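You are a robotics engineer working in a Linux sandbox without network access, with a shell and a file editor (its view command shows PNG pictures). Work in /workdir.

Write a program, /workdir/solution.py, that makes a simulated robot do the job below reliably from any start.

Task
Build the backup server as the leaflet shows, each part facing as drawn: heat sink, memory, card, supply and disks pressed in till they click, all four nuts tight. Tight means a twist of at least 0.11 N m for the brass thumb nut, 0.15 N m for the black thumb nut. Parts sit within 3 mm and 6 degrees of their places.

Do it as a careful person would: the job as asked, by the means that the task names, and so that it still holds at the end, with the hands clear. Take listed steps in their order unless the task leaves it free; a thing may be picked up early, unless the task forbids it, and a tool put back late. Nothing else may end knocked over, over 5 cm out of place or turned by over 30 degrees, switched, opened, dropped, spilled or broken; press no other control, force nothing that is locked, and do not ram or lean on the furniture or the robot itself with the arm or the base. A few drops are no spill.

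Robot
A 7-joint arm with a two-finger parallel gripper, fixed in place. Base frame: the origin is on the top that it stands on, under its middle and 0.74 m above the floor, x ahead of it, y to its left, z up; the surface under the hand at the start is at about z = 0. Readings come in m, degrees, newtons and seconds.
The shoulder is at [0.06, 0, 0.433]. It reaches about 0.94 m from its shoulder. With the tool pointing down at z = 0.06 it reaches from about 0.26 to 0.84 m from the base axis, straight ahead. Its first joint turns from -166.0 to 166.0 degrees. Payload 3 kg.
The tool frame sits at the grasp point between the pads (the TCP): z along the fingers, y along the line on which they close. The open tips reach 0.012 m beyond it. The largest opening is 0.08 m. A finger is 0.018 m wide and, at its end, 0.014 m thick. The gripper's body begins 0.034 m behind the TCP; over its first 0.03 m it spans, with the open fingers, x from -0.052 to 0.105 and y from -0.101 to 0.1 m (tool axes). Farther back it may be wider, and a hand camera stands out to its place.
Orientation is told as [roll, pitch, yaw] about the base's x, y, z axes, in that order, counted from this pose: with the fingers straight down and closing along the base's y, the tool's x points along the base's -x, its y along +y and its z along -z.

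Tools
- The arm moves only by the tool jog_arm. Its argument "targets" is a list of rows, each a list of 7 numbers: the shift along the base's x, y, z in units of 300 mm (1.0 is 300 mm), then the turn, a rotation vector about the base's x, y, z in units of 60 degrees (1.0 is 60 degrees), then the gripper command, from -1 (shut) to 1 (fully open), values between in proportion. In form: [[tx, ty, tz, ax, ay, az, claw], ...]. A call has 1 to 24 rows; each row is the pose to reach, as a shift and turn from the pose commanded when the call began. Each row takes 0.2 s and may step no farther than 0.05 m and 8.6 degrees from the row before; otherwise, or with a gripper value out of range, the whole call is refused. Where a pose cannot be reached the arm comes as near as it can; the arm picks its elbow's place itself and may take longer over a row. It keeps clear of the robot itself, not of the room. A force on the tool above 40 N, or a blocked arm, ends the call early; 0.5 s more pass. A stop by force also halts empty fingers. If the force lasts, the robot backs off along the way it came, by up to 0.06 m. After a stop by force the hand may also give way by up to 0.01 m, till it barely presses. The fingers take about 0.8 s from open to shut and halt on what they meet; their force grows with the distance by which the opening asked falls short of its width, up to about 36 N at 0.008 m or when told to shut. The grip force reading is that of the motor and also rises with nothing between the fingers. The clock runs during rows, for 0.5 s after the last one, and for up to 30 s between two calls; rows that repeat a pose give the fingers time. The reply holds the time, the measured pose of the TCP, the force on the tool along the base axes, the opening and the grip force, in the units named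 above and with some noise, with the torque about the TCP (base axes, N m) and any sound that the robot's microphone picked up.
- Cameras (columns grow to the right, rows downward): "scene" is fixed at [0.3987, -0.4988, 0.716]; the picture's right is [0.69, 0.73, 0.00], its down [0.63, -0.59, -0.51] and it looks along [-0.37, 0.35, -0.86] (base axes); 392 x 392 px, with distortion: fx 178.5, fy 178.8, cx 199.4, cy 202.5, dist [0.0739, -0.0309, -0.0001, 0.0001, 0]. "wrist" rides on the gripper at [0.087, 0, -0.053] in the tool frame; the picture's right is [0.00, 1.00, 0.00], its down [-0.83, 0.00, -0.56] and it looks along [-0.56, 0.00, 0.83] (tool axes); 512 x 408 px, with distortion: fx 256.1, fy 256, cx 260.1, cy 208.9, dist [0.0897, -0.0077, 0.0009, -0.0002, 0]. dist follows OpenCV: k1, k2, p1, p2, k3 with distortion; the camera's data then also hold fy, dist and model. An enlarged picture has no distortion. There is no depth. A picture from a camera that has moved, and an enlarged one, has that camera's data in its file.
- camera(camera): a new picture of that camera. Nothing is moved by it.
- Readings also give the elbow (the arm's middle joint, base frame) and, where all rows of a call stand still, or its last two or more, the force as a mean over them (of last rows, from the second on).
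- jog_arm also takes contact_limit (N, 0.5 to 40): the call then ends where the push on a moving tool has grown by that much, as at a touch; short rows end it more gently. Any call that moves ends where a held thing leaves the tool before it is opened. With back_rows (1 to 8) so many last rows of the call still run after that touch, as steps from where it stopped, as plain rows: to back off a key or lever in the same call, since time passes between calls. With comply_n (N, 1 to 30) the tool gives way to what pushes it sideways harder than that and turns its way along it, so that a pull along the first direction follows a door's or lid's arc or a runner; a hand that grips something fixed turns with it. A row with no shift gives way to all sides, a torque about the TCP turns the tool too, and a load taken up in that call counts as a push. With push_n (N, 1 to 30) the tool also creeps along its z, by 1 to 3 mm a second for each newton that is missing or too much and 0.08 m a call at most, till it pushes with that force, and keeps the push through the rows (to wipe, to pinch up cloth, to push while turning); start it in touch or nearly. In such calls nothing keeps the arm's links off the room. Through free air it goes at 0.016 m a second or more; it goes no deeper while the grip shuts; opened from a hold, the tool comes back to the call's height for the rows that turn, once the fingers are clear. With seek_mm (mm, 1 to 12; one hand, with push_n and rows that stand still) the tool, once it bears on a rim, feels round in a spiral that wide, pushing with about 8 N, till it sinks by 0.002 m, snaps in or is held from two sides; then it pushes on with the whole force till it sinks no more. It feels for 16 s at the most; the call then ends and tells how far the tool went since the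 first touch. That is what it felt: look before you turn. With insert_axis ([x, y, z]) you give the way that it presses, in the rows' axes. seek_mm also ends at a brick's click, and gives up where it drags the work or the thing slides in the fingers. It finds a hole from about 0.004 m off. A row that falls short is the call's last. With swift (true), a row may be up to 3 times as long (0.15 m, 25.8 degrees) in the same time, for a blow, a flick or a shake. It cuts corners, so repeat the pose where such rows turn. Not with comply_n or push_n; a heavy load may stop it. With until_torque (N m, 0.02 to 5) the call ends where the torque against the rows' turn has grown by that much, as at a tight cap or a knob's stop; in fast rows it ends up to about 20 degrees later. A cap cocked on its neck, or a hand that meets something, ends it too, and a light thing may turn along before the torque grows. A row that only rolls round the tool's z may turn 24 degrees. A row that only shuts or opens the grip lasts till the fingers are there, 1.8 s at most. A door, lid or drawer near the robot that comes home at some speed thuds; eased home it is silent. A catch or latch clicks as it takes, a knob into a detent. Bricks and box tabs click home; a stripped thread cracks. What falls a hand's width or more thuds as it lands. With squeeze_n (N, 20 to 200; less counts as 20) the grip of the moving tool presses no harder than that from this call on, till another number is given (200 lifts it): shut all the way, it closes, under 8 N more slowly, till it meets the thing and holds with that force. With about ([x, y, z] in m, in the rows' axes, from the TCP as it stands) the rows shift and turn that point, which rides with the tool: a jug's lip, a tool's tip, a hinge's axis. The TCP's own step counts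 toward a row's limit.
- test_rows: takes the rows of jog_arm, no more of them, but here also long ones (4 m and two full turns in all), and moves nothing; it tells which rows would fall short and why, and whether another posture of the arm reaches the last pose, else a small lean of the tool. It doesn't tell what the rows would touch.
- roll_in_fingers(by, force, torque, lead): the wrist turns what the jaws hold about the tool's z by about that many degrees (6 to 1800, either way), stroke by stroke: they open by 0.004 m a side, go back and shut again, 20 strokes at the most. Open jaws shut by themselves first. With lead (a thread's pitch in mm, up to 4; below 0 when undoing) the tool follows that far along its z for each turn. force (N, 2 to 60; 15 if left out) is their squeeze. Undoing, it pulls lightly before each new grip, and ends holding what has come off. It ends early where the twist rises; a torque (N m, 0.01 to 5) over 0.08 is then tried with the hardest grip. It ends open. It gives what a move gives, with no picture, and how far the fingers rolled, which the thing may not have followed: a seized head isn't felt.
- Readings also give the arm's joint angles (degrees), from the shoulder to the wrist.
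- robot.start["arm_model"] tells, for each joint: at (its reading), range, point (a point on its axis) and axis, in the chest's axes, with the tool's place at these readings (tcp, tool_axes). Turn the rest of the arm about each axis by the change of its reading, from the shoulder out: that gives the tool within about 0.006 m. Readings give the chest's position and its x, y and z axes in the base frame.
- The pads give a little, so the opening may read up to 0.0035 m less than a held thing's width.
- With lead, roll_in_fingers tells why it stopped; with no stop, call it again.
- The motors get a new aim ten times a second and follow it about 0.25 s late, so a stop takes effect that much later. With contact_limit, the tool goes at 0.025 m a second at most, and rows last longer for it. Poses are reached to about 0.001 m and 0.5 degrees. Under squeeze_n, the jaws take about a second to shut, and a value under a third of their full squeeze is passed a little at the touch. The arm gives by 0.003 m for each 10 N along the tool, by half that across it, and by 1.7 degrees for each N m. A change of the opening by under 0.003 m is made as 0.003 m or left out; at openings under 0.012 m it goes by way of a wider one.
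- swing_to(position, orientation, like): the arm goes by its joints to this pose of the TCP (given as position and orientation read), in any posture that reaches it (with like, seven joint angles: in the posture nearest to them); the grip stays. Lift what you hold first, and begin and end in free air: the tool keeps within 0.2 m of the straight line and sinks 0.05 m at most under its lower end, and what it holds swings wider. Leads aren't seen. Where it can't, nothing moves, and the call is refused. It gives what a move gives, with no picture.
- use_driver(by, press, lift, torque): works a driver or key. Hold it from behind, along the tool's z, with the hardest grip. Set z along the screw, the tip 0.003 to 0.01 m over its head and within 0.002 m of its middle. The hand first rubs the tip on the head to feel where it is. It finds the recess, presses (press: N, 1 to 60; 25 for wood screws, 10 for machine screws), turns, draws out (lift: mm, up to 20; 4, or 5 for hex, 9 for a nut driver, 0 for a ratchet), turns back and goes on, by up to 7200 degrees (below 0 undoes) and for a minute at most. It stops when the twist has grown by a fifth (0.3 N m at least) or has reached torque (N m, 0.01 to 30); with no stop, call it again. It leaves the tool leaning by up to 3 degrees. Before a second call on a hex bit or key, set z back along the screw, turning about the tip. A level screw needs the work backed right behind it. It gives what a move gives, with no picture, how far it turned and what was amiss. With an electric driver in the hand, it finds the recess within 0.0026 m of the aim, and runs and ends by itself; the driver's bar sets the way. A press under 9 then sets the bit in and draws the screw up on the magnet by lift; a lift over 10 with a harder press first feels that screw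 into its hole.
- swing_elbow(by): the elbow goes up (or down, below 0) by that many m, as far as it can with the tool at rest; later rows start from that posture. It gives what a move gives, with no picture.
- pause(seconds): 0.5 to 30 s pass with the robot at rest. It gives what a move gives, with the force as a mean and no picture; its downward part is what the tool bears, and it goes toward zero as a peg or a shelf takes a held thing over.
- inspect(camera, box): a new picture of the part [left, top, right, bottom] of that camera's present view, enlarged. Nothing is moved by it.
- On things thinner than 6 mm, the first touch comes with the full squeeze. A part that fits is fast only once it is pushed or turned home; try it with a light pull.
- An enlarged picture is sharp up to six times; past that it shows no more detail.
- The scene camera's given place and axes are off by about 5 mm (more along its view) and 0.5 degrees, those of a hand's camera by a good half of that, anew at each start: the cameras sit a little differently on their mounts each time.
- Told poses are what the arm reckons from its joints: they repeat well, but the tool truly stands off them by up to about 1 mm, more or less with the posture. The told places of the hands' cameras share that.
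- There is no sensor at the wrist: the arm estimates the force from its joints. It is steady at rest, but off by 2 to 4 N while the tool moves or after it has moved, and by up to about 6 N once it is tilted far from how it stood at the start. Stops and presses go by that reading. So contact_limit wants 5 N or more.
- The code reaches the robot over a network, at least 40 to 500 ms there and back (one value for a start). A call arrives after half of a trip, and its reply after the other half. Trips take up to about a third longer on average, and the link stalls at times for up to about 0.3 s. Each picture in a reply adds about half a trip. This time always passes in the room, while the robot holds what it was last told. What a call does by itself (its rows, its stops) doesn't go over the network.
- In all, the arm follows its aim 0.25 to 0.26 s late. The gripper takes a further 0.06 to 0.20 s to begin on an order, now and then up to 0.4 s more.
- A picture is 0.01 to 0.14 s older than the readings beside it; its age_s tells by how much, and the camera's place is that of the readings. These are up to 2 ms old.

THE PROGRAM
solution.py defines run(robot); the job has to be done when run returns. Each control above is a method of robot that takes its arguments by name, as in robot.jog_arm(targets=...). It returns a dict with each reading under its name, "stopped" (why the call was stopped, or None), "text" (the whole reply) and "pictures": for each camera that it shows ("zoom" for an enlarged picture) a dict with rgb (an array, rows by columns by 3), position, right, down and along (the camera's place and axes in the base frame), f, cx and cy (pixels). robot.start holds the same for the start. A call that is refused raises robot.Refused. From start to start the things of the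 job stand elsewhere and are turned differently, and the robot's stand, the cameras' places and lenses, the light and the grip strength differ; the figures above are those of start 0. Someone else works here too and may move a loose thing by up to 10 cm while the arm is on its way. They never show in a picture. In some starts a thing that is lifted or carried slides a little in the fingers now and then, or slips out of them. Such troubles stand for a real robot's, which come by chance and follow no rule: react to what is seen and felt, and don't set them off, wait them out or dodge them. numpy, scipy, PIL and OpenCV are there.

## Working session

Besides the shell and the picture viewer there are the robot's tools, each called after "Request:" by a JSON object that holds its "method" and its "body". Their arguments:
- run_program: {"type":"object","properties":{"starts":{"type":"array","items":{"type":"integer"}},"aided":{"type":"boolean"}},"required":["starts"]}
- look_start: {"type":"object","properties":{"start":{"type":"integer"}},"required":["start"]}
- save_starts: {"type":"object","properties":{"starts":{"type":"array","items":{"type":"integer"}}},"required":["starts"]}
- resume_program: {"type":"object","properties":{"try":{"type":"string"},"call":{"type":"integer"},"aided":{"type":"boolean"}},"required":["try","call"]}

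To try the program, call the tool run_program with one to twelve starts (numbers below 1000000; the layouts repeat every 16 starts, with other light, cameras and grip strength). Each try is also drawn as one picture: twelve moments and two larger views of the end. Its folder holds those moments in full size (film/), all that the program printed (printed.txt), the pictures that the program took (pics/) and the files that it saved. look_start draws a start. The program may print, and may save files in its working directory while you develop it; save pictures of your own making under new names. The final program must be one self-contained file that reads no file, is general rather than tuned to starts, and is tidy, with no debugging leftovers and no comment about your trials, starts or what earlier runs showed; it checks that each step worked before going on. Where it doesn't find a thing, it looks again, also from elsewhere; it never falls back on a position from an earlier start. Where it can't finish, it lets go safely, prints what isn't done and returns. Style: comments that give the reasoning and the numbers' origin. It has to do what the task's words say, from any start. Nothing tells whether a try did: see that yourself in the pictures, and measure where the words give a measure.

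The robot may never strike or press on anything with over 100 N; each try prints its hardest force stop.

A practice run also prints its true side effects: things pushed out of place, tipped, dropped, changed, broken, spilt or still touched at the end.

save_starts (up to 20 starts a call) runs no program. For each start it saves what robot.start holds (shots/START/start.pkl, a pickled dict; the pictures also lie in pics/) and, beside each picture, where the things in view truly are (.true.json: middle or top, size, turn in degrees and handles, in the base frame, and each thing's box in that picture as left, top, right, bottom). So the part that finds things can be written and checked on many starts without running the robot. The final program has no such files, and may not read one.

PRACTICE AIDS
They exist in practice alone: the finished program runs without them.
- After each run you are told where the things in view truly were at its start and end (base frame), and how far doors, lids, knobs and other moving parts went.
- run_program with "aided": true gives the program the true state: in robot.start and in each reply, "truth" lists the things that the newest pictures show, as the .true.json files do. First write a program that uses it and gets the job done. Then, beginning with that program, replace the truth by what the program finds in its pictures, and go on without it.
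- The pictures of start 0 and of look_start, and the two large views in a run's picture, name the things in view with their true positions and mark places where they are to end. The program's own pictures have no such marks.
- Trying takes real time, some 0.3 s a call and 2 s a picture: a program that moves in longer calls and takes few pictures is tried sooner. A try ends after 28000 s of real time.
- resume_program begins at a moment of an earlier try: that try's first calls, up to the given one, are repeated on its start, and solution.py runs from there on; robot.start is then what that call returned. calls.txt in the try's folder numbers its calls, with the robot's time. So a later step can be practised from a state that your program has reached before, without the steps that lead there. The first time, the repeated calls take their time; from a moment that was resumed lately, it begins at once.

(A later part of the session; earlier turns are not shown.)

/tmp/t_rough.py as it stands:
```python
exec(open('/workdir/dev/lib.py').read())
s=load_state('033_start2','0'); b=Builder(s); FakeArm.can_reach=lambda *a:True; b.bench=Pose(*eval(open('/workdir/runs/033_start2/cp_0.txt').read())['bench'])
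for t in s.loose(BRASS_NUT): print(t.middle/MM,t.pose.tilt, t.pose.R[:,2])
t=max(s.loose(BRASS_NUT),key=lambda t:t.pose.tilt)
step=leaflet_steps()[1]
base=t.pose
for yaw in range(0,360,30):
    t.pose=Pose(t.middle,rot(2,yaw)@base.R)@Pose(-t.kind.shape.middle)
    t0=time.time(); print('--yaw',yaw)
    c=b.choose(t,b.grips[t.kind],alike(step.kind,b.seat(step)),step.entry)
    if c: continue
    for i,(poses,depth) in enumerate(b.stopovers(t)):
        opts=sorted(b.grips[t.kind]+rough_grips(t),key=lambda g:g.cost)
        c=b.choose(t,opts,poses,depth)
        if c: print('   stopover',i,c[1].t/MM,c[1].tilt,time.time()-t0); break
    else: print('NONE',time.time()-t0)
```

```bash
cd /workdir; cat src/45_scene.py
```

```text
# ---------------------------------------------------------------------------------------------------------------------
# The scene: what lies where
# ---------------------------------------------------------------------------------------------------------------------

MAT, STAND = 8 * MM, 16 * MM  # heights of the mats, and of the processor's stand on one
TABLE = Boxes.of([(-1000, 1000, -1000, 1000, -100, 0)])
# Before anything is known: the tallest part is 131 mm, and the leaflet stands somewhere beyond half a metre.
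ANY_PART = Boxes.of([(-1000, 1000, -1000, 1000, -100, 140)])
UNKNOWN_ROOM = Boxes.join([ANY_PART] + [Boxes.of([(500, 1000, -200, 200, 0, 270)]).placed(at(0, 0, 0, a)) for a in (-70, -35, 0, 35)])
# Places to look down from, in the chassis' frame (mm): over the mats at its two ends, then farther afield.
LOOKOUTS = [(320, -90), (290, 100), (-300, 70), (-330, -130), (-430, 40), (-200, -60), (0, -20), (200, 20), (400, 130),
            (500, -180), (200, -260), (-200, -260), (-500, -180)]
SURVEY_HEIGHT = 0.36
SEEN, SURE = 0.45, 0.58  # a part at its true pose shows 0.55 to 0.95 of its edges, a false match seldom 0.5


class Thing:
    def __init__(self, kind, pose):
        self.kind, self.pose = kind, pose
        self.fitted = False  # True once it is built in
        self.level = None  # the height of what it was set down on
        self.views = []  # close pictures from several sides, kept while it lies as it fell
        self.attempts = 0  # at fetching it

    @property
    def hull(self):
        return self.kind.hull.placed(self.pose)

    @property
    def middle(self):
        return self.pose @ self.kind.shape.middle

    @property
    def lowest(self):
        hull = self.hull
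        return (hull.centres[:, 2] - (abs(hull.axes[:, 2]) * hull.halves).sum(1)).min()

    def flattened(self):
        """The same part turned about its middle till it lies level, and which of its axes is then upright."""
        up = np.argmax(abs(self.pose.R[2]))
        upward = self.pose.R[:, up] * np.sign(self.pose.R[2, up])
        turn = Rotation.align_vectors([Z], [upward])[0].as_matrix() @ self.pose.R
        return Thing(self.kind, Pose(self.middle - turn @ self.kind.shape.middle, turn)), np.arange(3) == up

    def gap_to(self, boxes):
        return self.kind.hull.gaps(self.pose.t[None], self.pose.R[None], boxes)[0]

    def overlaps(self, other):
        """Whether two parts reach into each other by more than errors of measuring explain."""
        return self.gap_to(other.hull) < (-0.002 if other.kind is self.kind else -0.005)


def grid(centre, radius, step):
    line = np.arange(-radius, radius + step, step)
    spots = np.stack(np.meshgrid(line, line), -1).reshape(-1, 2)
    return spots[norm(spots) <= radius] + centre[:2]


class Scene:
    """Takes pictures with the wrist camera and keeps track of the things that they show."""

    def __init__(self, arm):
        self.arm = arm
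        self.lens = arm.robot.start["pictures"]["wrist"]
        self.camera = arm.pose.inv @ View(self.lens, Pose()).told  # in the tool frame
        self.mount, self.white = Pose(), None
        self.chassis = self.leaflet = None
        self.things, self.fixtures, self.lost, self.sketches = [], [], [], {}
        self.mat_spots = []  # where the pictures showed the mats' colour
        self.seats = []  # the empty seats that the part which is being sought may have fallen into

    def obstacles(self, *without):
        if self.leaflet is None:
            return UNKNOWN_ROOM
        return Boxes.join([TABLE, self.leaflet.hull] + [t.hull for t in self.things + self.fixtures if t not in without])

    def screens(self):
        hand, plate = (Shape([(c, h + 0.001, False, None) for c, h in zip(boxes.centres, boxes.halves)])
                       for boxes in (fingers(self.arm.width), PLATE))
        sheet = [(LEAFLET_SHEET, self.leaflet.pose @ LEAFLET_SLOPE)] if self.leaflet else []
        return [(hand, self.arm.pose), (plate, Pose())] + sheet + [(t.kind.shape, t.pose) for t in self.things + self.fixtures]

    def shoot(self, box):
        picture = self.arm.robot.inspect(camera="wrist", box=[int(round(b)) for b in box])["pictures"]["zoom"]
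        return View(picture, self.mount, self.screens(), self.white)

    def wide(self):
        return self.shoot([0, 0, *self.lens["rgb"].shape[1::-1]])

    def quarters(self):
        half = np.array(self.lens["rgb"].shape[1::-1]) // 2
        return [self.shoot([*(corner * half), *((corner + 1) * half)]) for corner in np.array([[0, 0], [1, 0], [0, 1], [1, 1]])]

    def close_up(self, points, margin, sought=None):
        """A picture enlarged as far as it still takes in these points with a margin (m); sharp up to six times."""
        local = (self.arm.pose @ self.camera @ self.mount).inv @ points
        depth = np.maximum(local[:, 2:], 0.02)
        flat = local[:, :2] / depth
        pixels = flat * (1 + self.lens["dist"][0] * np.minimum(norm(flat), 1.3) ** 2)[:, None] * self.lens["f"]
        size = np.array(self.lens["rgb"].shape[1::-1])
        low, high = (np.clip(pick(pixels + side * margin / depth * self.lens["f"], 0) + (self.lens["cx"], self.lens["cy"]), 0, size)
                     for pick, side in ((np.min, -1), (np.max, 1)))
        extent = size * max(((high - low) / size).max(), 1 / 6)
        corner = np.clip((low + high - extent) / 2, 0, size - extent)
        view = self.shoot([*corner, *(corner + extent)])
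        # The part that is sought may have moved, so it hides nothing at its old place.
        view.screens = [(shape, pose) for shape, pose in view.screens if not sought or pose is not sought.pose]
        return view

    def go_look(self, target, distance, slants=(0,), unlike=None):
        """Brings the camera's axis onto a point, by the easiest yaw that gives a free view, and no nearer than is safe.
        Returns whether it got there. The way of looking differs by 22 degrees or more from `unlike`, if that is given."""
        clearance = Clearance(Boxes.join([self.obstacles(), ANY_PART]), self.arm.opening)
        in_the_way = Boxes.join([PLATE] + [thing.hull for thing in self.things
                                           if thing.kind is CHASSIS or thing.hull.distances(target[None])[0] > 0.005])
        ahead = math.degrees(math.atan2(target[1], target[0]))
        tilt = math.degrees(math.acos(self.camera.R[2, 2]))

        def is_hidden(R):
            sight = target - np.arange(0.03, 0.2, 0.005)[:, None] * (R @ self.camera.R[:, 2])
            return in_the_way.distances(sight).min() < 0.01

        turns = [tool_turn(ahead + turn, tilt - slant) for slant in slants for turn in (0, 35, -35, 70, -70, 110, -110, 180)]
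        for R in sorted(turns, key=is_hidden):
            if unlike is not None and R @ self.camera.R[:, 2] @ unit(unlike) > math.cos(math.radians(22)):
                continue
            poses = [Pose(target - R @ (self.camera @ (d * Z)), R) for d in distance + np.arange(0, 0.13, 0.02)]
            poses = list(itertools.compress(poses, clearance.are_open(*clearance.gaps(*stack(poses)))))[:1]
            if poses and clearance.joint_room(poses) > 4 and self.arm.travel(poses, clearance):
                return True
        return False

    def sketch(self, kind, rest):
        if (kind, rest) not in self.sketches:
            self.sketches[kind, rest] = Sketch(kind.shape, kind.colour_in(rest), RESTS[rest])
        return self.sketches[kind, rest]

    def tint(self, kind, pose, views):
        """The share of a part's most telling colour that the pictures show where it should be."""
        sketch = self.sketch(kind, kind.rest_at(pose))
        points = sketch.rest.inv @ sketch.groups[1][0]
        values = []
        for view in views:
            maps, stride = view.clues(2)
            pixels = view.project(pose @ points[view.in_sight(kind.shape, pose, points)])
            values += list(maps[(*(np.rint(pixels[:, ::-1]).astype(int) // stride).T, sketch.key_layer)])
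        return np.sum(values, dtype=float) / 255 / (len(values) + 3)

    def measure(self, kind, guess, views, spread, pivot=None):
        """A part's pose near a guess, and how sure that is, from 0 to 1."""
        views = [v for v in views if v.shows(v.project(guess @ kind.shape.middle), -0.5 * kind.shape.radius * v.f / 0.3)] or views
        pose, share = fit(kind.shape, guess, views, spread, pivot)
        return pose, share * min(1, 0.3 + 1.2 * self.tint(kind, pose, views))

    def candidates(self, kind, views, centre, radius, fallen):
        """Where round a point the pictures may show a part of this kind: (sureness, pose), best first."""
        found, by_edges = [], fallen and kind.period
        heights = np.arange(0, 0.07, 0.02) if fallen else [0, MAT] + [STAND] * (kind is PROCESSOR)
        if by_edges:  # a box that may lie any way is tried on the straight edges that the pictures show
            edges = edges_in_space(views)
            edges = edges[norm((edges.mean(1) - centre)[:, :2]) < radius + kind.shape.radius][:500]
            middles, turns = boxes_on(edges, kind.hull.halves[0])
            lowest = middles[:, 2] - abs(turns[:, 2]) @ kind.hull.halves[0]
            middles += turns @ (kind.shape.middle - kind.hull.centres[0])
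            possible = (lowest > -0.008) & (lowest < 0.12) & (norm((middles - centre)[:, :2]) < radius)
            nearest = np.argmax(turns[:, 2] @ np.array([turn[2] for turn in RESTS.values()]).T, 1)
            LOG("   edges", len(edges), int(possible.sum()))
        for rest in kind.rests if fallen else kind.usual_rests:
            sketch = self.sketch(kind, rest)
            period = 360 if "on" in rest.split() else kind.period
            if by_edges:
                chosen = possible & (nearest == list(RESTS).index(rest))
                seeds = sketch.from_poses(views, middles[chosen], turns[chosen])
            else:
                seeds = sketch.from_grid(views, self.free_spots(centre, radius, fallen), heights, period, fallen)
            places = sketch.refine(views, *seeds, period, 2 * kind.count + 2, fallen)
            for place, rating in zip(places, sketch.rate(places, views, 0.002, 120, fallen)):
                if rating > 0.45:
                    tip = 1.5 if rest == "upright" and not fallen else 6
                    pose, sureness = self.measure(kind, sketch.pose(place), views, (1.5, 1.5, 2.5, tip, tip, 3))
                    likely = self.likelihood(Thing(kind, pose)) if fallen else 1
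                    found.append((math.sqrt(sureness * rating) * likely, pose))
        return sorted(found, key=lambda entry: -entry[0])

    def find_chassis(self):
        """Looks ahead and to both sides till it sees the chassis; returns its pose and the pictures."""
        views = []
        for bearing in (0, -35, 35, -70, 70):
            if self.go_look(rot(2, bearing) @ [0.35, 0, 0], 0.42):
                views.append(self.wide())
                if self.chassis is None:
                    self.white = table_grey(views)
                for view in views:
                    view.white, view.screens = self.white, view.screens[:2]
                sketch = self.sketch(CHASSIS, "upright")
                seeds = sketch.from_grid(views, lambda step: grid(np.array([0.3, 0]), 0.3, step), [0], 360)
                places = sketch.refine(views, *seeds, 360, 3)
                found = [fit(CHASSIS.shape, sketch.pose(p), views[-1:], (4, 4, 3, 0.4, 0.4, 1)) for p in places]
                pose, share = max(found, key=lambda entry: entry[1], default=(None, 0))
                LOG("chassis", [round(f[1], 2) for f in found])
                if share > (0.45 if self.chassis is None else 0.35):  # later on, parts hide much of it
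                    return pose, views
        raise Trouble("the chassis is not to be seen")

    def move_build(self, change):
        for thing in self.things:
            if thing.fitted:
                thing.pose = (change @ thing.pose).squared()

    def set_up(self):
        """Finds the chassis, learns from it how the camera is mounted, and finds the leaflet behind it."""
        self.arm.set_opening(0)
        pose, views = self.find_chassis()
        # Rolling the hand on the spot shows the camera's place about the tool's axis.
        bearing = math.degrees(math.atan2(pose.t[1], pose.t[0]))
        for yaw in (-85, -10, 65, 140):
            tool = Pose(rot(2, bearing) @ [0.375, 0, 0.26], tool_turn(bearing + yaw))
            if self.arm.travel([tool], Clearance(UNKNOWN_ROOM, 0)):
                views.append(self.wide())
        self.mount, pose = calibrate(CHASSIS.shape, pose, views)
        self.chassis = Thing(CHASSIS, pose)
        self.chassis.fitted = True
        self.things = [self.chassis]
        for view in views:
            view.camera = view.told @ self.mount
            view.screens.append((CHASSIS.shape, pose))
        found = [fit(LEAFLET.shape, pose @ at(x, y, 0), views, (20, 5, 0.3, 0.1, 0.1, 3))
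                 for x in (-40, 0, 40) for y in range(135, 250, 12)]
        place, share = max(found, key=lambda entry: entry[1])
        LOG("mount", self.mount.t / MM, turn_between(np.eye(3), self.mount.R), "chassis", pose.t / MM, pose.yaw,
            "leaflet", (pose.inv @ place).t / MM, (pose.inv @ place).yaw, sorted(round(f[1], 2) for f in found)[::-4])
        # A leaflet that was not made out is taken to stand as near as it can.
        self.leaflet = Thing(LEAFLET, place if share > 0.4 else pose @ at(0, 135, 0))

    def missing(self):
        return [kind for kind in KINDS if sum(thing.kind is kind for thing in self.things) < kind.count]

    def free_spots(self, centre, radius, fallen):
        """A function that gives, for a grid step, the spots to try around a point; only a fallen part lies on others."""
        taken = Boxes.join([t.hull for t in self.things if not fallen] + [LEAFLET_GROUND.placed(self.leaflet.pose)])

        def spots(step):
            places = grid(centre, radius, step)
            offsets = np.pad(places[:, None] - taken.centres[:, :2], ((0, 0), (0, 0), (0, 1)))
            return places[(abs(np.einsum("kji,nkj->nki", taken.axes, offsets)) > taken.halves + 0.004).any(2).all(1)]
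        return spots

    def has_room(self, thing):
        is_seated = thing.pose.tilt < 12 and any(norm((seat.t - thing.pose.t)[:2]) < 0.006 for seat in self.seats)
        others = [other for other in self.things + [self.leaflet]
                  if other is not thing and not (is_seated and other.kind in (CHASSIS, BOARD))]  # their hulls have no holes
        return thing.lowest > -0.006 and not any(map(thing.overlaps, others))

    def likelihood(self, thing):
        """Whether a part can lie like this: 0 inside something else, 1 if its middle is over what it touches.
        Between these is a part that seems to hang in the air, for it may lie on something unknown."""
        if not self.has_room(thing) or thing.gap_to(self.obstacles(thing)) > 0.02:
            return 0
        points = thing.hull.lattice(0.004)
        touching = points[self.obstacles(thing).distances(points) < 0.004, :2].astype(np.float32)
        is_borne = len(touching) and cv2.pointPolygonTest(cv2.convexHull(touching), tuple(thing.middle[:2]), True) > -0.004
        return 1 if is_borne else 0.85

    def levels(self, thing):
        """The heights at which a loose part may rest: table, mat or stand, or the top of something below it."""
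        if thing.level is not None:
            return [thing.level]
        others = Boxes.join([other.hull for other in self.things + self.fixtures if other is not thing])
        offsets = np.einsum("kji,kj->ki", others.axes, (thing.middle - others.centres) * [1, 1, 0])
        tops = others.centres[:, 2] + (abs(others.axes[:, 2]) * others.halves).sum(1)
        below = (abs(offsets) < others.halves + 0.003).all(1) & (abs(tops - thing.lowest) < 0.012)
        return np.unique(np.round([0, MAT] + [STAND] * (thing.kind is PROCESSOR) + list(tops[below]), 4))

    def shifted_fits(self, kind, pose, views):
        """Long edges, and rows of chips or fins, fit fairly well when shifted lengthwise; so such shifts are tried."""
        for axis, length in zip(np.eye(3), kind.shape.high - kind.shape.low):
            shifts = np.arange(0.008, 0.3 * length, 0.01) if length > 0.04 and abs(pose.R[2] @ axis) < 0.7 else ()
            for shift, side in itertools.product(shifts, SIDES):
                other, sureness = self.measure(kind, pose @ Pose(side * shift * axis), views, np.r_[0.5 + 3 * axis, [0.5] * 3])
                if abs((pose.inv @ other).t @ axis) > 0.003:
                    yield sureness - 0.02, other

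    def examine(self, thing, views):
        """Corrects a loose part's pose from close pictures; returns how sure that is."""
        kind, found, levels = thing.kind, [], self.levels(thing)
        guesses = [thing.pose] + [thing.pose @ at(0, 0, 0, 180)] * (kind.period == 360)
        for guess in guesses:
            for spread, doubt in (((4, 4, 5, 12, 12, 6), 0.14), ((2.5, 2.5, 3, 2, 2, 3), 0.1)):
                free, sureness = self.measure(kind, guess, views, spread)
                found.append((sureness - doubt / len(views) ** 2, sureness, free))
            # One picture tells distance and slant poorly. If the part may well lie flat at a known level, it does.
            for start, level in itertools.product((guess, free), levels):
                flat, upright = Thing(kind, start).flattened()
                sight = flat.middle - views[-1].camera.t
                spread = np.r_[np.where(upright, 0.2, 2), np.where(upright, 2.5, 0.05)]
                pose, sureness = self.measure(kind, flat.pose.shifted(sight * (level - flat.lowest) / sight[2]), views, spread)
                found.append((sureness, sureness, pose))
        _, sureness, pose = max(found, key=lambda entry: entry[0])
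        sureness, pose = max([(sureness, pose), *self.shifted_fits(kind, pose, views)], key=lambda entry: entry[0])
        LOG("  examine", [view.name for view in views], kind.name, [round(float(f[1]), 2) for f in found], pose.t / MM, round(pose.yaw), round(pose.tilt, 1))
        if len(views) > 1:  # pictures from several postures agree only to about 0.5 mm
            sureness = np.mean([self.measure(kind, pose, [view], [0.5] * 6)[1] for view in views])
        if kind is FAN:  # it looks the same on each of its four rims
            pose = max((nudged(pose, Pose(kind.shape.middle), np.r_[0, 0, 0, turn * X]) for turn in (0, 90, 180, 270)),
                       key=lambda option: round(3 * option.R[2, 2]))
        if kind.period == 0:  # a round part's spin is free: on its side its y is taken to be level, else it is kept
            on_side = abs(pose.R[2, 2]) < 0.85
            pose = pose @ at(0, 0, 0, math.degrees(math.atan2(pose.R[2, 1], pose.R[2, 0])) if on_side
                             else -(thing.pose.inv @ pose).yaw)
        if sureness > SEEN:
            thing.pose = pose
        return sureness

    def refresh(self, thing):
        """Measures a loose part anew from close by; returns whether it is still about there."""
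        view = self.close_up(thing.pose @ thing.kind.shape.corners, 0.012, thing)
        if thing.views and self.examine(thing, thing.views + [view]) > SEEN:
            if self.measure(thing.kind, thing.pose, [view], [0.3] * 6)[1] > SEEN:  # the older pictures still hold
                return True
        return self.examine(thing, [view]) > SEEN

    def look_again(self, thing):
        """Looks at a loose part from farther off, in case glare or a poor angle hid it."""
        return any(self.go_look(thing.middle, 0.25, slants) and self.refresh(thing) for slants in ((35, 25), (5, 15)))

    def lose(self, thing):
        self.things.remove(thing)
        self.lost.append(thing)

    def loose(self, kind):
        return [thing for thing in self.things if thing.kind is kind and not thing.fitted]

    def lookouts(self):
        return [self.chassis.pose @ (np.array([x, y, 0]) * MM) for x, y in LOOKOUTS]

    def scan(self, centre):
        """Looks for the missing parts from where the camera is, and checks each in an enlarged picture."""
        views = self.quarters()
        self.note_mats(views, centre)
        for kind in KINDS:
            known, tried = -1, []
            while kind in self.missing() and known < len(self.things):  # one find may bring out another behind it
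                known = len(self.things)
                for promise, guess in self.candidates(kind, views, centre, 0.25, False):
                    thing = Thing(kind, guess)
                    if (promise < 0.45 or kind not in self.missing() or not self.has_room(thing) or len(tried) > 9
                            or any(norm(middle - thing.middle) < 0.004 for middle in tried)):
                        continue
                    tried.append(thing.middle)
                    view = self.close_up(thing.pose @ kind.shape.corners, 0.01)
                    sureness = self.examine(thing, [view]) * view.cover(kind.shape, thing.pose) ** 0.5
                    LOG("  %s %s %.2f" % (view.name, thing.kind.name, sureness), (thing.middle / MM).round(), round(thing.pose.yaw), round(thing.pose.tilt), self.has_room(thing))
                    if sureness > 0.5 and sureness * promise > 0.36 and self.has_room(thing) and thing.lowest < STAND + 0.006:
                        self.things.append(thing)
                        for view in views:
                            view.screens.append((kind.shape, thing.pose))

    def note_mats(self, views, centre):
        spots = np.pad(grid(centre, 0.3, 0.003), ((0, 0), (0, 1)), constant_values=MAT)
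        for view in views:
            pixels = view.project(spots)
            u, v = pixels[view.shows(pixels)].astype(int).T
            self.mat_spots.append(spots[view.shows(pixels)][view.clues(1)[0][v, u, LAYERS["mat"]] > 200])

    def add_fixtures(self):
        """Takes in the two mats, as the largest patches of their colour, and the holders of the parts on them."""
        cell, floor_plan = 0.004, np.zeros((500, 500), np.uint8)
        floor_plan[tuple((np.concatenate(self.mat_spots)[:, 1::-1] / cell + 250).astype(int).clip(0, 499).T)] = 1
        floor_plan = cv2.morphologyEx(floor_plan, cv2.MORPH_OPEN, np.ones((4, 4), np.uint8))
        floor_plan = cv2.morphologyEx(floor_plan, cv2.MORPH_CLOSE, np.ones((3, 3), np.uint8))
        patches = cv2.findContours(floor_plan, cv2.RETR_EXTERNAL, cv2.CHAIN_APPROX_SIMPLE)[0]
        for patch in sorted(patches, key=cv2.contourArea)[-2:]:
            middle, size, yaw = map(np.array, cv2.minAreaRect(patch))
            pose = Pose([*(middle - 249.5) * cell, 0], rot(2, yaw))
            self.fixtures.append(Thing(fixture(*size * cell / MM, (0, MAT / MM)), pose))
        for thing in self.things:
            if thing.kind in HOLDERS and thing.pose.tilt < 5:
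                holder = Thing(HOLDERS[thing.kind], thing.flattened()[0].pose)
                if abs(holder.lowest - MAT) < 0.003:
                    self.fixtures.append(holder)

    def survey(self):
        """Looks over the table, from more and more places, till no part is missing."""
        for target in self.lookouts():
            if self.missing() and self.go_look(target, SURVEY_HEIGHT):
                self.scan(target)
        self.add_fixtures()

    def look_from_two_sides(self, target, distance, shoot):
        """Pictures from two directions, which together tell how high things lie."""
        views = []
        for slants in ((12, 25, 35, 5), (25, 35, 5, 12)):
            if self.go_look(target, distance, slants, target - views[0].camera.t if views else None):
                views += shoot()
        return views

    def check_loose(self, views):
        """Loses the parts that these pictures should show but do not, for a part that falls knocks others over."""
        for thing in [thing for thing in self.things if not thing.fitted]:
            shape, pose = thing.kind.shape, thing.pose
            if sum(view.cover(shape, pose) for view in views) > 0.7:
                sureness = self.measure(thing.kind, pose, views, (1.5, 1.5, 1, 1, 1, 2))[1]
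                LOG("  check", thing.kind.name, sureness, (thing.middle / MM).round())
                if sureness < 0.35:  # from afar, a thin part in its holder shows little more than that
                    self.lose(thing)
                    for view in views:
                        view.screens = [screen for screen in view.screens if screen[1] is not pose]

    def look_closer(self, hunch):
        """The best match for a part near a pose where it may be, and how sure that is."""
        kind, found = hunch.kind, [(0, hunch)]
        views = self.look_from_two_sides(hunch.middle, 0.22, lambda: [self.close_up(hunch.pose @ kind.shape.corners, 0.018)])
        for view in views:
            view.play_down(view.screens)
        for pose in [pose for _, pose in self.candidates(kind, views, hunch.middle, 0.018, True)[:2]] + [hunch.pose] if views else ():
            thing = Thing(kind, pose)
            thing.views = views
            sureness = self.examine(thing, views) * np.mean([view.cover(kind.shape, thing.pose) for view in views]) ** 0.2
            # The more often the fingers have tried a match in vain, the likelier it is a false one.
            thing.attempts = max((old.attempts for old in self.lost
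                                  if old.kind is kind and norm(old.middle - thing.middle) < 0.006), default=0)
            found.append((sureness * self.likelihood(thing) * 0.93 ** thing.attempts, thing))
            LOG("  closer", views[0].name, len(views), sureness, found[-1][0], (thing.middle / MM).round(), round(thing.pose.yaw), round(thing.pose.tilt))
        return max(found, key=lambda entry: entry[0])

    def follow_up(self, hunch, doubtful):
        """Takes a part in if a closer look is sure of it. If not, the hunch and its best match go to `doubtful`."""
        sureness, thing = self.look_closer(hunch)
        if sureness > SURE:
            self.things.append(thing)
        else:
            doubtful.append((hunch, sureness, thing))
        return sureness > SURE

    def search_around(self, centre, doubtful):
        """Looks for the missing parts, which may lie any way up, tilted or on top of others."""
        views = self.look_from_two_sides(centre, 0.33, self.quarters)
        self.check_loose(views)
        for view in views:
            view.play_down(view.screens)
        for kind in self.missing():
            most = len(doubtful) + 3
            for promise, guess in self.candidates(kind, views, centre, 0.2, True):
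                hunch = Thing(kind, guess)
                if (promise < SEEN or len(doubtful) == most or kind not in self.missing() or not self.has_room(hunch)
                        or any(old.kind is kind and norm(old.middle - hunch.middle) < 0.012 for old, _, _ in doubtful)):
                    continue
                LOG(" hunch", views[0].name, kind.name, promise, (hunch.middle / MM).round(), round(guess.yaw), round(guess.tilt))
                if self.follow_up(hunch, doubtful):
                    for view in views:
                        view.screens.append((kind.shape, self.things[-1].pose))
                        view.play_down(view.screens[-1:])

    def find_again(self, kind, seats):
        """Looks for a missing part round where it was last seen. If it is needed now, the search goes on all over."""
        self.arm.set_opening(0)
        self.seats, doubtful = seats, []
        near = [thing for thing in self.lost if thing.kind is kind][-1:]
        for thing in near:  # it may have fallen into a seat, or else it may still lie about as it did
            hunches = [Thing(kind, seat) for seat in seats if norm((thing.pose.t - seat.t)[:2]) < 0.015]
            for hunch in hunches + [thing] * (self.likelihood(thing) > 0):
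                if kind in self.missing():
                    self.follow_up(hunch, doubtful)
        near = [thing.middle * [1, 1, 0] for thing in near]
        farther = sorted(self.lookouts(), key=lambda target: sum(norm(target - spot) for spot in near))
        for i, target in enumerate(near + farther):
            if kind in self.missing() and (i < 3 or not self.loose(kind)):
                self.search_around(target, doubtful)
            # When the likeliest places hold nothing better, a doubtful match is worth a try with the fingers.
            matches = [(sureness, thing) for _, sureness, thing in doubtful
                       if thing.kind is kind and sureness > (0.52 if i < 6 else SEEN) and self.has_room(thing)]
            if i >= 2 and matches and not self.loose(kind):
                self.things.append(max(matches, key=lambda entry: entry[0])[1])
        self.seats = []
        if not self.loose(kind):
            raise Lost("the " + kind.name + " is not to be found")
```

```bash
cd /workdir; cat dev/lib.py dev/p_mixed.py dev/full.py dev/mk.sh; cat dev/t_rough.py | head -40
```

```text
import glob, pickle, sys, time
for _f in sorted(glob.glob('/workdir/src/*.py')): exec(compile(open(_f).read(), _f, 'exec'))
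np.set_printoptions(suppress=True, linewidth=200, precision=3)
def hand_screen(width):
    b=fingers(width); return Shape([(c,h+0.0015,False,None) for c,h in zip(b.centres,b.halves)])
def loadview(f, mount=Pose()):
    r=pickle.load(open(f,'rb')); p=r['pictures']; p=p.get('zoom') or p.get('wrist')
    v=View(p,mount); v.name=f.split('/')[-1][:-4]
    if 'tool' in r: v.tool=Pose(*r['tool']); v.screens=[(hand_screen(r['width_']),v.tool)]
    return v
def overlay(v, items, scale=1, gamma=0.7, n=1500):
    im=(255*(v.rgb[:,:,::-1]/255.)**gamma).astype(np.uint8)
    im=cv2.resize(im,None,fx=scale,fy=scale,interpolation=cv2.INTER_CUBIC)
    for shape,pose in items:
        pts,tg=along(*v.edge_samples(shape,pose,n))
        if not len(pts): continue
        px=v.project(pose@pts); o,s=v.nearest_edges(px,v.normals(pose@pts,tg@pose.R.T),4)
        good=(abs(o[:,8])<1.0)&(s[:,8]>0.3)
        for q,g in zip((px+0.5)*scale-0.5,good):
            cv2.circle(im,(int(round(q[0]*16)),int(round(q[1]*16))),10,(0,255,0) if g else (255,0,255),-1,cv2.LINE_AA,4)
    cv2.putText(im,getattr(v,'name',''),(3,12),0,0.45,(0,255,255))
    return im
def tile(ims, cols, out='/tmp/m.png'):
    h=max(i.shape[0] for i in ims); w=max(i.shape[1] for i in ims); rows=-(-len(ims)//cols)
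    W=np.zeros((rows*h,cols*w,3),np.uint8)
    for k,i in enumerate(ims): W[k//cols*h:k//cols*h+i.shape[0],k%cols*w:k%cols*w+i.shape[1]]=i
    cv2.imwrite(out,W)
import json
NAMES={'server chassis':CHASSIS,'mainboard':BOARD,'processor':PROCESSOR,'cooling fan':FAN,'clamp bar':BAR,'brass thumb nut':BRASS_NUT,'heat sink':HEAT_SINK,'memory module':MEMORY,'network card':CARD,'power supply':SUPPLY,'hard disk':DISKS['blue'],'black thumb nut':BLACK_NUT}
def truth(s):
    th={}
    for f in glob.glob(f'/workdir/shots/{s%16}/pics/*.true.json'):
        for t in json.load(open(f))['things']: th[(t['name'],tuple(t['centre']))]=t
    return list(th.values())
def rectify(v,pose,xr,yr,res):
    xs=np.arange(xr[0],xr[1],res); ys=np.arange(yr[1],yr[0],-res); P=np.stack([*np.meshgrid(xs,ys),np.zeros((len(ys),len(xs)))],-1)*MM
    return cv2.remap(np.ascontiguousarray(v.rgb[:,:,::-1]),v.project(pose@P).astype(np.float32),None,cv2.INTER_LINEAR)
def LOG(*a): print(*[("%.2f" % x if isinstance(x, float) else x) for x in a])
BYNAME={k.name:k for k in KINDS+[CHASSIS]}
def unpack_fixture(x):
    k,t,R=x
    return Thing(HOLDERS[BYNAME[k]] if isinstance(k,str) else fixture(*k,(0,8)),Pose(t,R))
def loadv(f):
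    r=pickle.load(open(f,'rb')); R=r['told'][1]
    pic=dict(rgb=cv2.imdecode(r['rgb'],1),position=r['told'][0],right=R[:,0],down=R[:,1],along=R[:,2],f=r['f'],cx=r['centre'][0]+0.2,cy=r['centre'][1]+0.2)
    tool=Pose(*r['tool']); things=[Thing(BYNAME[n],Pose(t,R)) for n,t,R in r['things']]
    v=View(pic,Pose(*r['mount']),[(hand_screen(r['width']),tool)]+[(t.kind.shape,t.pose) for t in things],r['white']); v.name=f.split('/')[-1][:-4]; v.tool=tool; v.things=things; v.truth=r.get('truth'); v.fixtures=[unpack_fixture(x) for x in r.get('fixtures',[])]; v.screens+=[(t.kind.shape,t.pose) for t in v.fixtures]; v.width=r['width']
    return v
def offline_scene(v):
    s=Scene.__new__(Scene); s.things=list(v.things); s.sketches={}; s.fixtures=list(v.fixtures); s.mat_spots=[]; s.lost=[]; s.seats=[]; s.chassis=next(t for t in s.things if t.kind is CHASSIS); s.leaflet=Thing(LEAFLET,s.chassis.pose@at(0,140,0)); s.white=v.white
    return s
class FakeArm:
    q=np.array([0,20,0,130,0,30,0.]); opening=0.03; width=0.03; aim=pose=Pose([.4,0,.3],DOWN); random=np.random.default_rng(0)
def load_state(run,name):
    st=eval(open(f'/workdir/runs/{run}/cp_{name}.txt').read()); s=Scene.__new__(Scene); s.arm=FakeArm(); s.things=[]; s.lost=[]; s.seats=[]; s.fixtures=[unpack_fixture(x) for x in st.get('fixtures',[])]; s.sketches={}
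    for n,p,f in st['things']: s.things.append(Thing(BYNAME[n],Pose(*p))); s.things[-1].fitted=f
    s.chassis=s.things[0]; s.leaflet=Thing(LEAFLET,Pose(*st['leaflet'])); s.camera=Pose(*st['camera']); s.mount=Pose(*st['mount']); s.white=np.array(st['white'])
    return s
def scatter(x,y,c,lim,title='',size=(560,380),text=False):
    im=np.full((size[1],size[0],3),255,np.uint8); x=np.array(x,float); y=np.array(y,float)
    fx=lambda v:45+(v-x.min())/(np.ptp(x)+1e-9)*(size[0]-65); fy=lambda v:size[1]-25-(v-y.min())/(np.ptp(y)+1e-9)*(size[1]-50)
    col=cv2.applyColorMap(np.clip((np.array(c)-lim[0])/(lim[1]-lim[0])*255,0,255).astype(np.uint8)[:,None],cv2.COLORMAP_JET)[:,0]
    for v in np.linspace(x.min(),x.max(),7): cv2.putText(im,'%.0f'%v,(int(fx(v))-12,size[1]-6),0,0.4,(0,0,0))
    for v in np.linspace(y.min(),y.max(),7): cv2.putText(im,'%.0f'%v,(2,int(fy(v))+4),0,0.4,(0,0,0))
    for a,b,k,v in zip(x,y,col,c):
        if text: cv2.putText(im,'%.0f'%v,(int(fx(a))-8,int(fy(b))+4),0,0.35,tuple(int(0.75*q) for q in k))
        else: cv2.circle(im,(int(fx(a)),int(fy(b))),4,tuple(map(int,k)),-1)
    cv2.putText(im,title,(50,14),0,0.45,(0,0,0)); return im
# practice only: lets parts go on purpose to try the recovery
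import traceback
ATTEMPTS = 9
_plan = dict(rows=None, armed=False)
_run_rows, _swing, _pick = Arm.run_rows, Arm.swing, Handler.pick
def _drop(arm, poses):
    _plan["rows"] = None; wide = min(arm.width + 0.014, 0.08)
    _run_rows(arm, poses + [poses[-1]] * 2, [0] * max(len(poses) - 3, 0) + [wide] * (min(len(poses), 3) + 2))
    LOG("DROP", _calls[0], arm.pose.t / MM)
    arm.set_opening(0); arm.has_lost_load = True
    raise Trouble("forced drop")
def _rows(self, poses, openings=None, **options):
    if _plan["armed"] and _plan["b"].held: _plan["armed"] = False; _plan["rows"] = _plan["n"]
    if _plan["rows"] is not None:
        if options or openings: _plan["rows"] = None
        elif _plan["rows"] <= len(poses): _drop(self, poses[:max(_plan["rows"], 1)])
        else: _plan["rows"] -= len(poses)
    return _run_rows(self, poses, openings, **options)
def _swing2(self, goal):
    if _plan["rows"] is not None and _plan["r"].random() < 0.6:
        _swing(self, self.q + (goal - self.q) * _plan["r"].uniform(0.1, 0.9)); _drop(self, [self.aim])
    return _swing(self, goal)
Arm.run_rows, Arm.swing = _rows, _swing2
_find = Scene.find_again
def _find2(self, kind, seats):
    _find(self, kind, seats)
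    if _plan.pop("shove", False):
        for t in self.loose(kind):
            if t.views and t.pose.tilt > 45: t.attempts = 3; LOG("FORCED SHOVE")
Scene.find_again = _find2
def run(robot):
    seed = int(robot.start["pictures"]["scene"]["rgb"].sum()); r = np.random.default_rng(seed)
    robot = Counted(robot); scene = Scene(Arm(robot)); b = Builder(scene); steps = b.steps; _plan.update(b=b, r=r)
    scene.set_up(); scene.survey(); checkpoint(scene, "s", b)
    out = []
    for i in range(20):
        if i == 4 and not steps[3].done or i > 17 and not steps[17].done or i and not steps[0].done: continue
        _plan.update(rows=None, shove=r.random() < 0.5, armed=r.random() < (0.08 if i in (0, 8) else 0.17), n=int(r.uniform(4, 14) if r.random() < 0.35 else r.uniform(14, 34)))
        t0 = scene.arm.reply["time_s"]; LOG("STEP", i, steps[i].kind.name, _plan["armed"], _plan["n"])
        try: b.do(steps[i])
        except Exception as e:
            LOG("FAILED", i, traceback.format_exc()[-700:] if not isinstance(e, Trouble) else e)
            _plan.update(rows=None, armed=False)
            try: b.give_up()
            except Exception: LOG(traceback.format_exc()[-500:]); break
        out.append("%d%s%d" % (i, "+" if steps[i].done else "-", scene.arm.reply["time_s"] - t0)); checkpoint(scene, str(i), b)
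        if sum("-" in o for o in out) > 1: break
    else: LOG("REVIEW", all(s.done for s in steps) and [s.kind.name for s in b.review()])
    print(" ".join(out))
_print = print
def print(*a, **k):
    if k or a and str(a[0])[:1] == "0": _print(*a, **k)
STOP = 99
_run, _do, _steps = run, Builder.do, leaflet_steps()
leaflet_steps = lambda: _steps
def _do_saved(self, step):
    i = _steps.index(step)
    if step.done: return
    if i >= STOP: raise Trouble("STOP")
    if i == 0 and not STATE: checkpoint(self.scene, "s", self)
    if STATE and self.bench is None and STATE.get("bench"): self.bench = Pose(*STATE["bench"])
    LOG("STEP", i, step.kind.name); _do(self, step); checkpoint(self.scene, str(i), self)
Builder.do = _do_saved
def run(robot):
    global Scene
    robot = Counted(robot)
    if STATE:
        scene = restore(robot, STATE); survey = scene.survey
        for step, i in zip(_steps, STATE.get("steps") or []): step.thing, step.done = scene.things[i], True
        scene.set_up = lambda: None
        scene.survey = lambda *a: setattr(scene, "survey", survey)
        Scene = lambda arm: scene
    _run(robot)
#!/bin/bash
# usage: mk.sh program.py [run folder] [checkpoint] ; builds a development solution.py
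cd /workdir; cat src/*.py dev/debug.py > solution.py
if [ -n "$2" ]; then echo "STATE = $(cat runs/$2/cp_$3.txt)" >> solution.py; grep -o "'calls': [0-9]*" runs/$2/cp_$3.txt; else echo "STATE = None" >> solution.py; fi
cat $1 >> solution.py; (cd /tmp; python3 /workdir/solution.py) && echo built
exec(open('/workdir/dev/lib.py').read())
# plans the way from a fallen pose to the seat offline, stopover by stopover
FakeArm.can_reach=lambda *a:True
_LOG=LOG; LOG=lambda *a:None
def plan(s,b,step,t,say=print):
    goals=alike(t.kind,b.seat(step)); visited=[]; out=[]
    def tell(c,name): g=c[0]; out.append('%s(c%.1f w%.0f z%.0f)'%(name,g.cost,g.width/MM,Thing(t.kind,c[1]).lowest/MM))
    for _ in range(5):
        c=b.choose(t,goals,step.entry,False)
        if c: tell(c,'SEAT'); return True,out
        visited.append(Thing(t.kind,t.pose))
        for poses,depth in b.stopovers(t):
            poses=[p for p in poses if not any(norm(p@t.kind.shape.middle-x.middle)<0.01 and norm(turn_between(p.R,x.pose.R))<55 for x in visited)]
            c=poses and b.choose(t,poses,depth,True)
            if c: tell(c,'holder' if depth else t.kind.rest_at(c[1])); t.pose=c[1]; break
        else: break
    return False,out+['STUCK',len(b.rough[1])]
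def stage(run,i):
    s=load_state(run,'s'); steps=leaflet_steps(); b=Builder(s); b.bench=next(t.pose for t in s.things if t.kind is BOARD)
    c=s.chassis.pose; s.fixtures=s.fixtures or [Thing(fixture(256,300,(0,8)),c@at(-325,-20,0)),Thing(fixture(256,320,(0,8)),c@at(310,-22,0))]+[Thing(HOLDERS[t.kind],t.pose) for t in s.things if t.kind in HOLDERS and t.pose.t[2]>0.005]
    for st in steps[:i]: t=s.loose(st.kind)[0]; t.pose=b.seat(st); t.fitted=True
    return s,b,steps[i],s.loose(steps[i].kind)[0]
def drop(s,t,xy,rest,yaw):
    p=Thing(t.kind,Pose(R=rot(2,yaw)@RESTS[rest])); p.pose=p.pose.shifted(np.r_[xy,0.2]-[*p.middle[:2],p.lowest]); o=s.obstacles(t)
    while True:
        g=p.gap_to(o)
        if g<0.0002: break
        p.pose=p.pose.shifted(-g*Z)
    t.pose=p.pose
if __name__=='__main__':
    rnd=np.random.default_rng(int(sys.argv[2]))
    for i,rests in ((5,['on +y']),(7,['on +x']),(8,['on +y','upside down']),(9,['on +x']),(11,['on +y','on -y']),(15,['on +y']),(17,['on +x','upside down']),(1,['on +x']),(18,['on +x'])):
        for rest in rests:
            s,b,step,t=stage(sys.argv[1],i); home=t.middle[:2]
            for _ in range(50):
                drop(s,t,home+rnd.normal(0,0.05,2),rest,rnd.uniform(0,360))
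                if t.lowest<0.01 and t.hull.gaps(np.zeros((1,3)),np.eye(3)[None],Boxes.of([(-300,145,-130,215,0,101)]))[0]>0: break
            m=(t.middle/MM).round(); t0=time.time(); print(t.kind.name,rest,m,*plan(s,b,step,t),round(time.time()-t0),flush=True)
```

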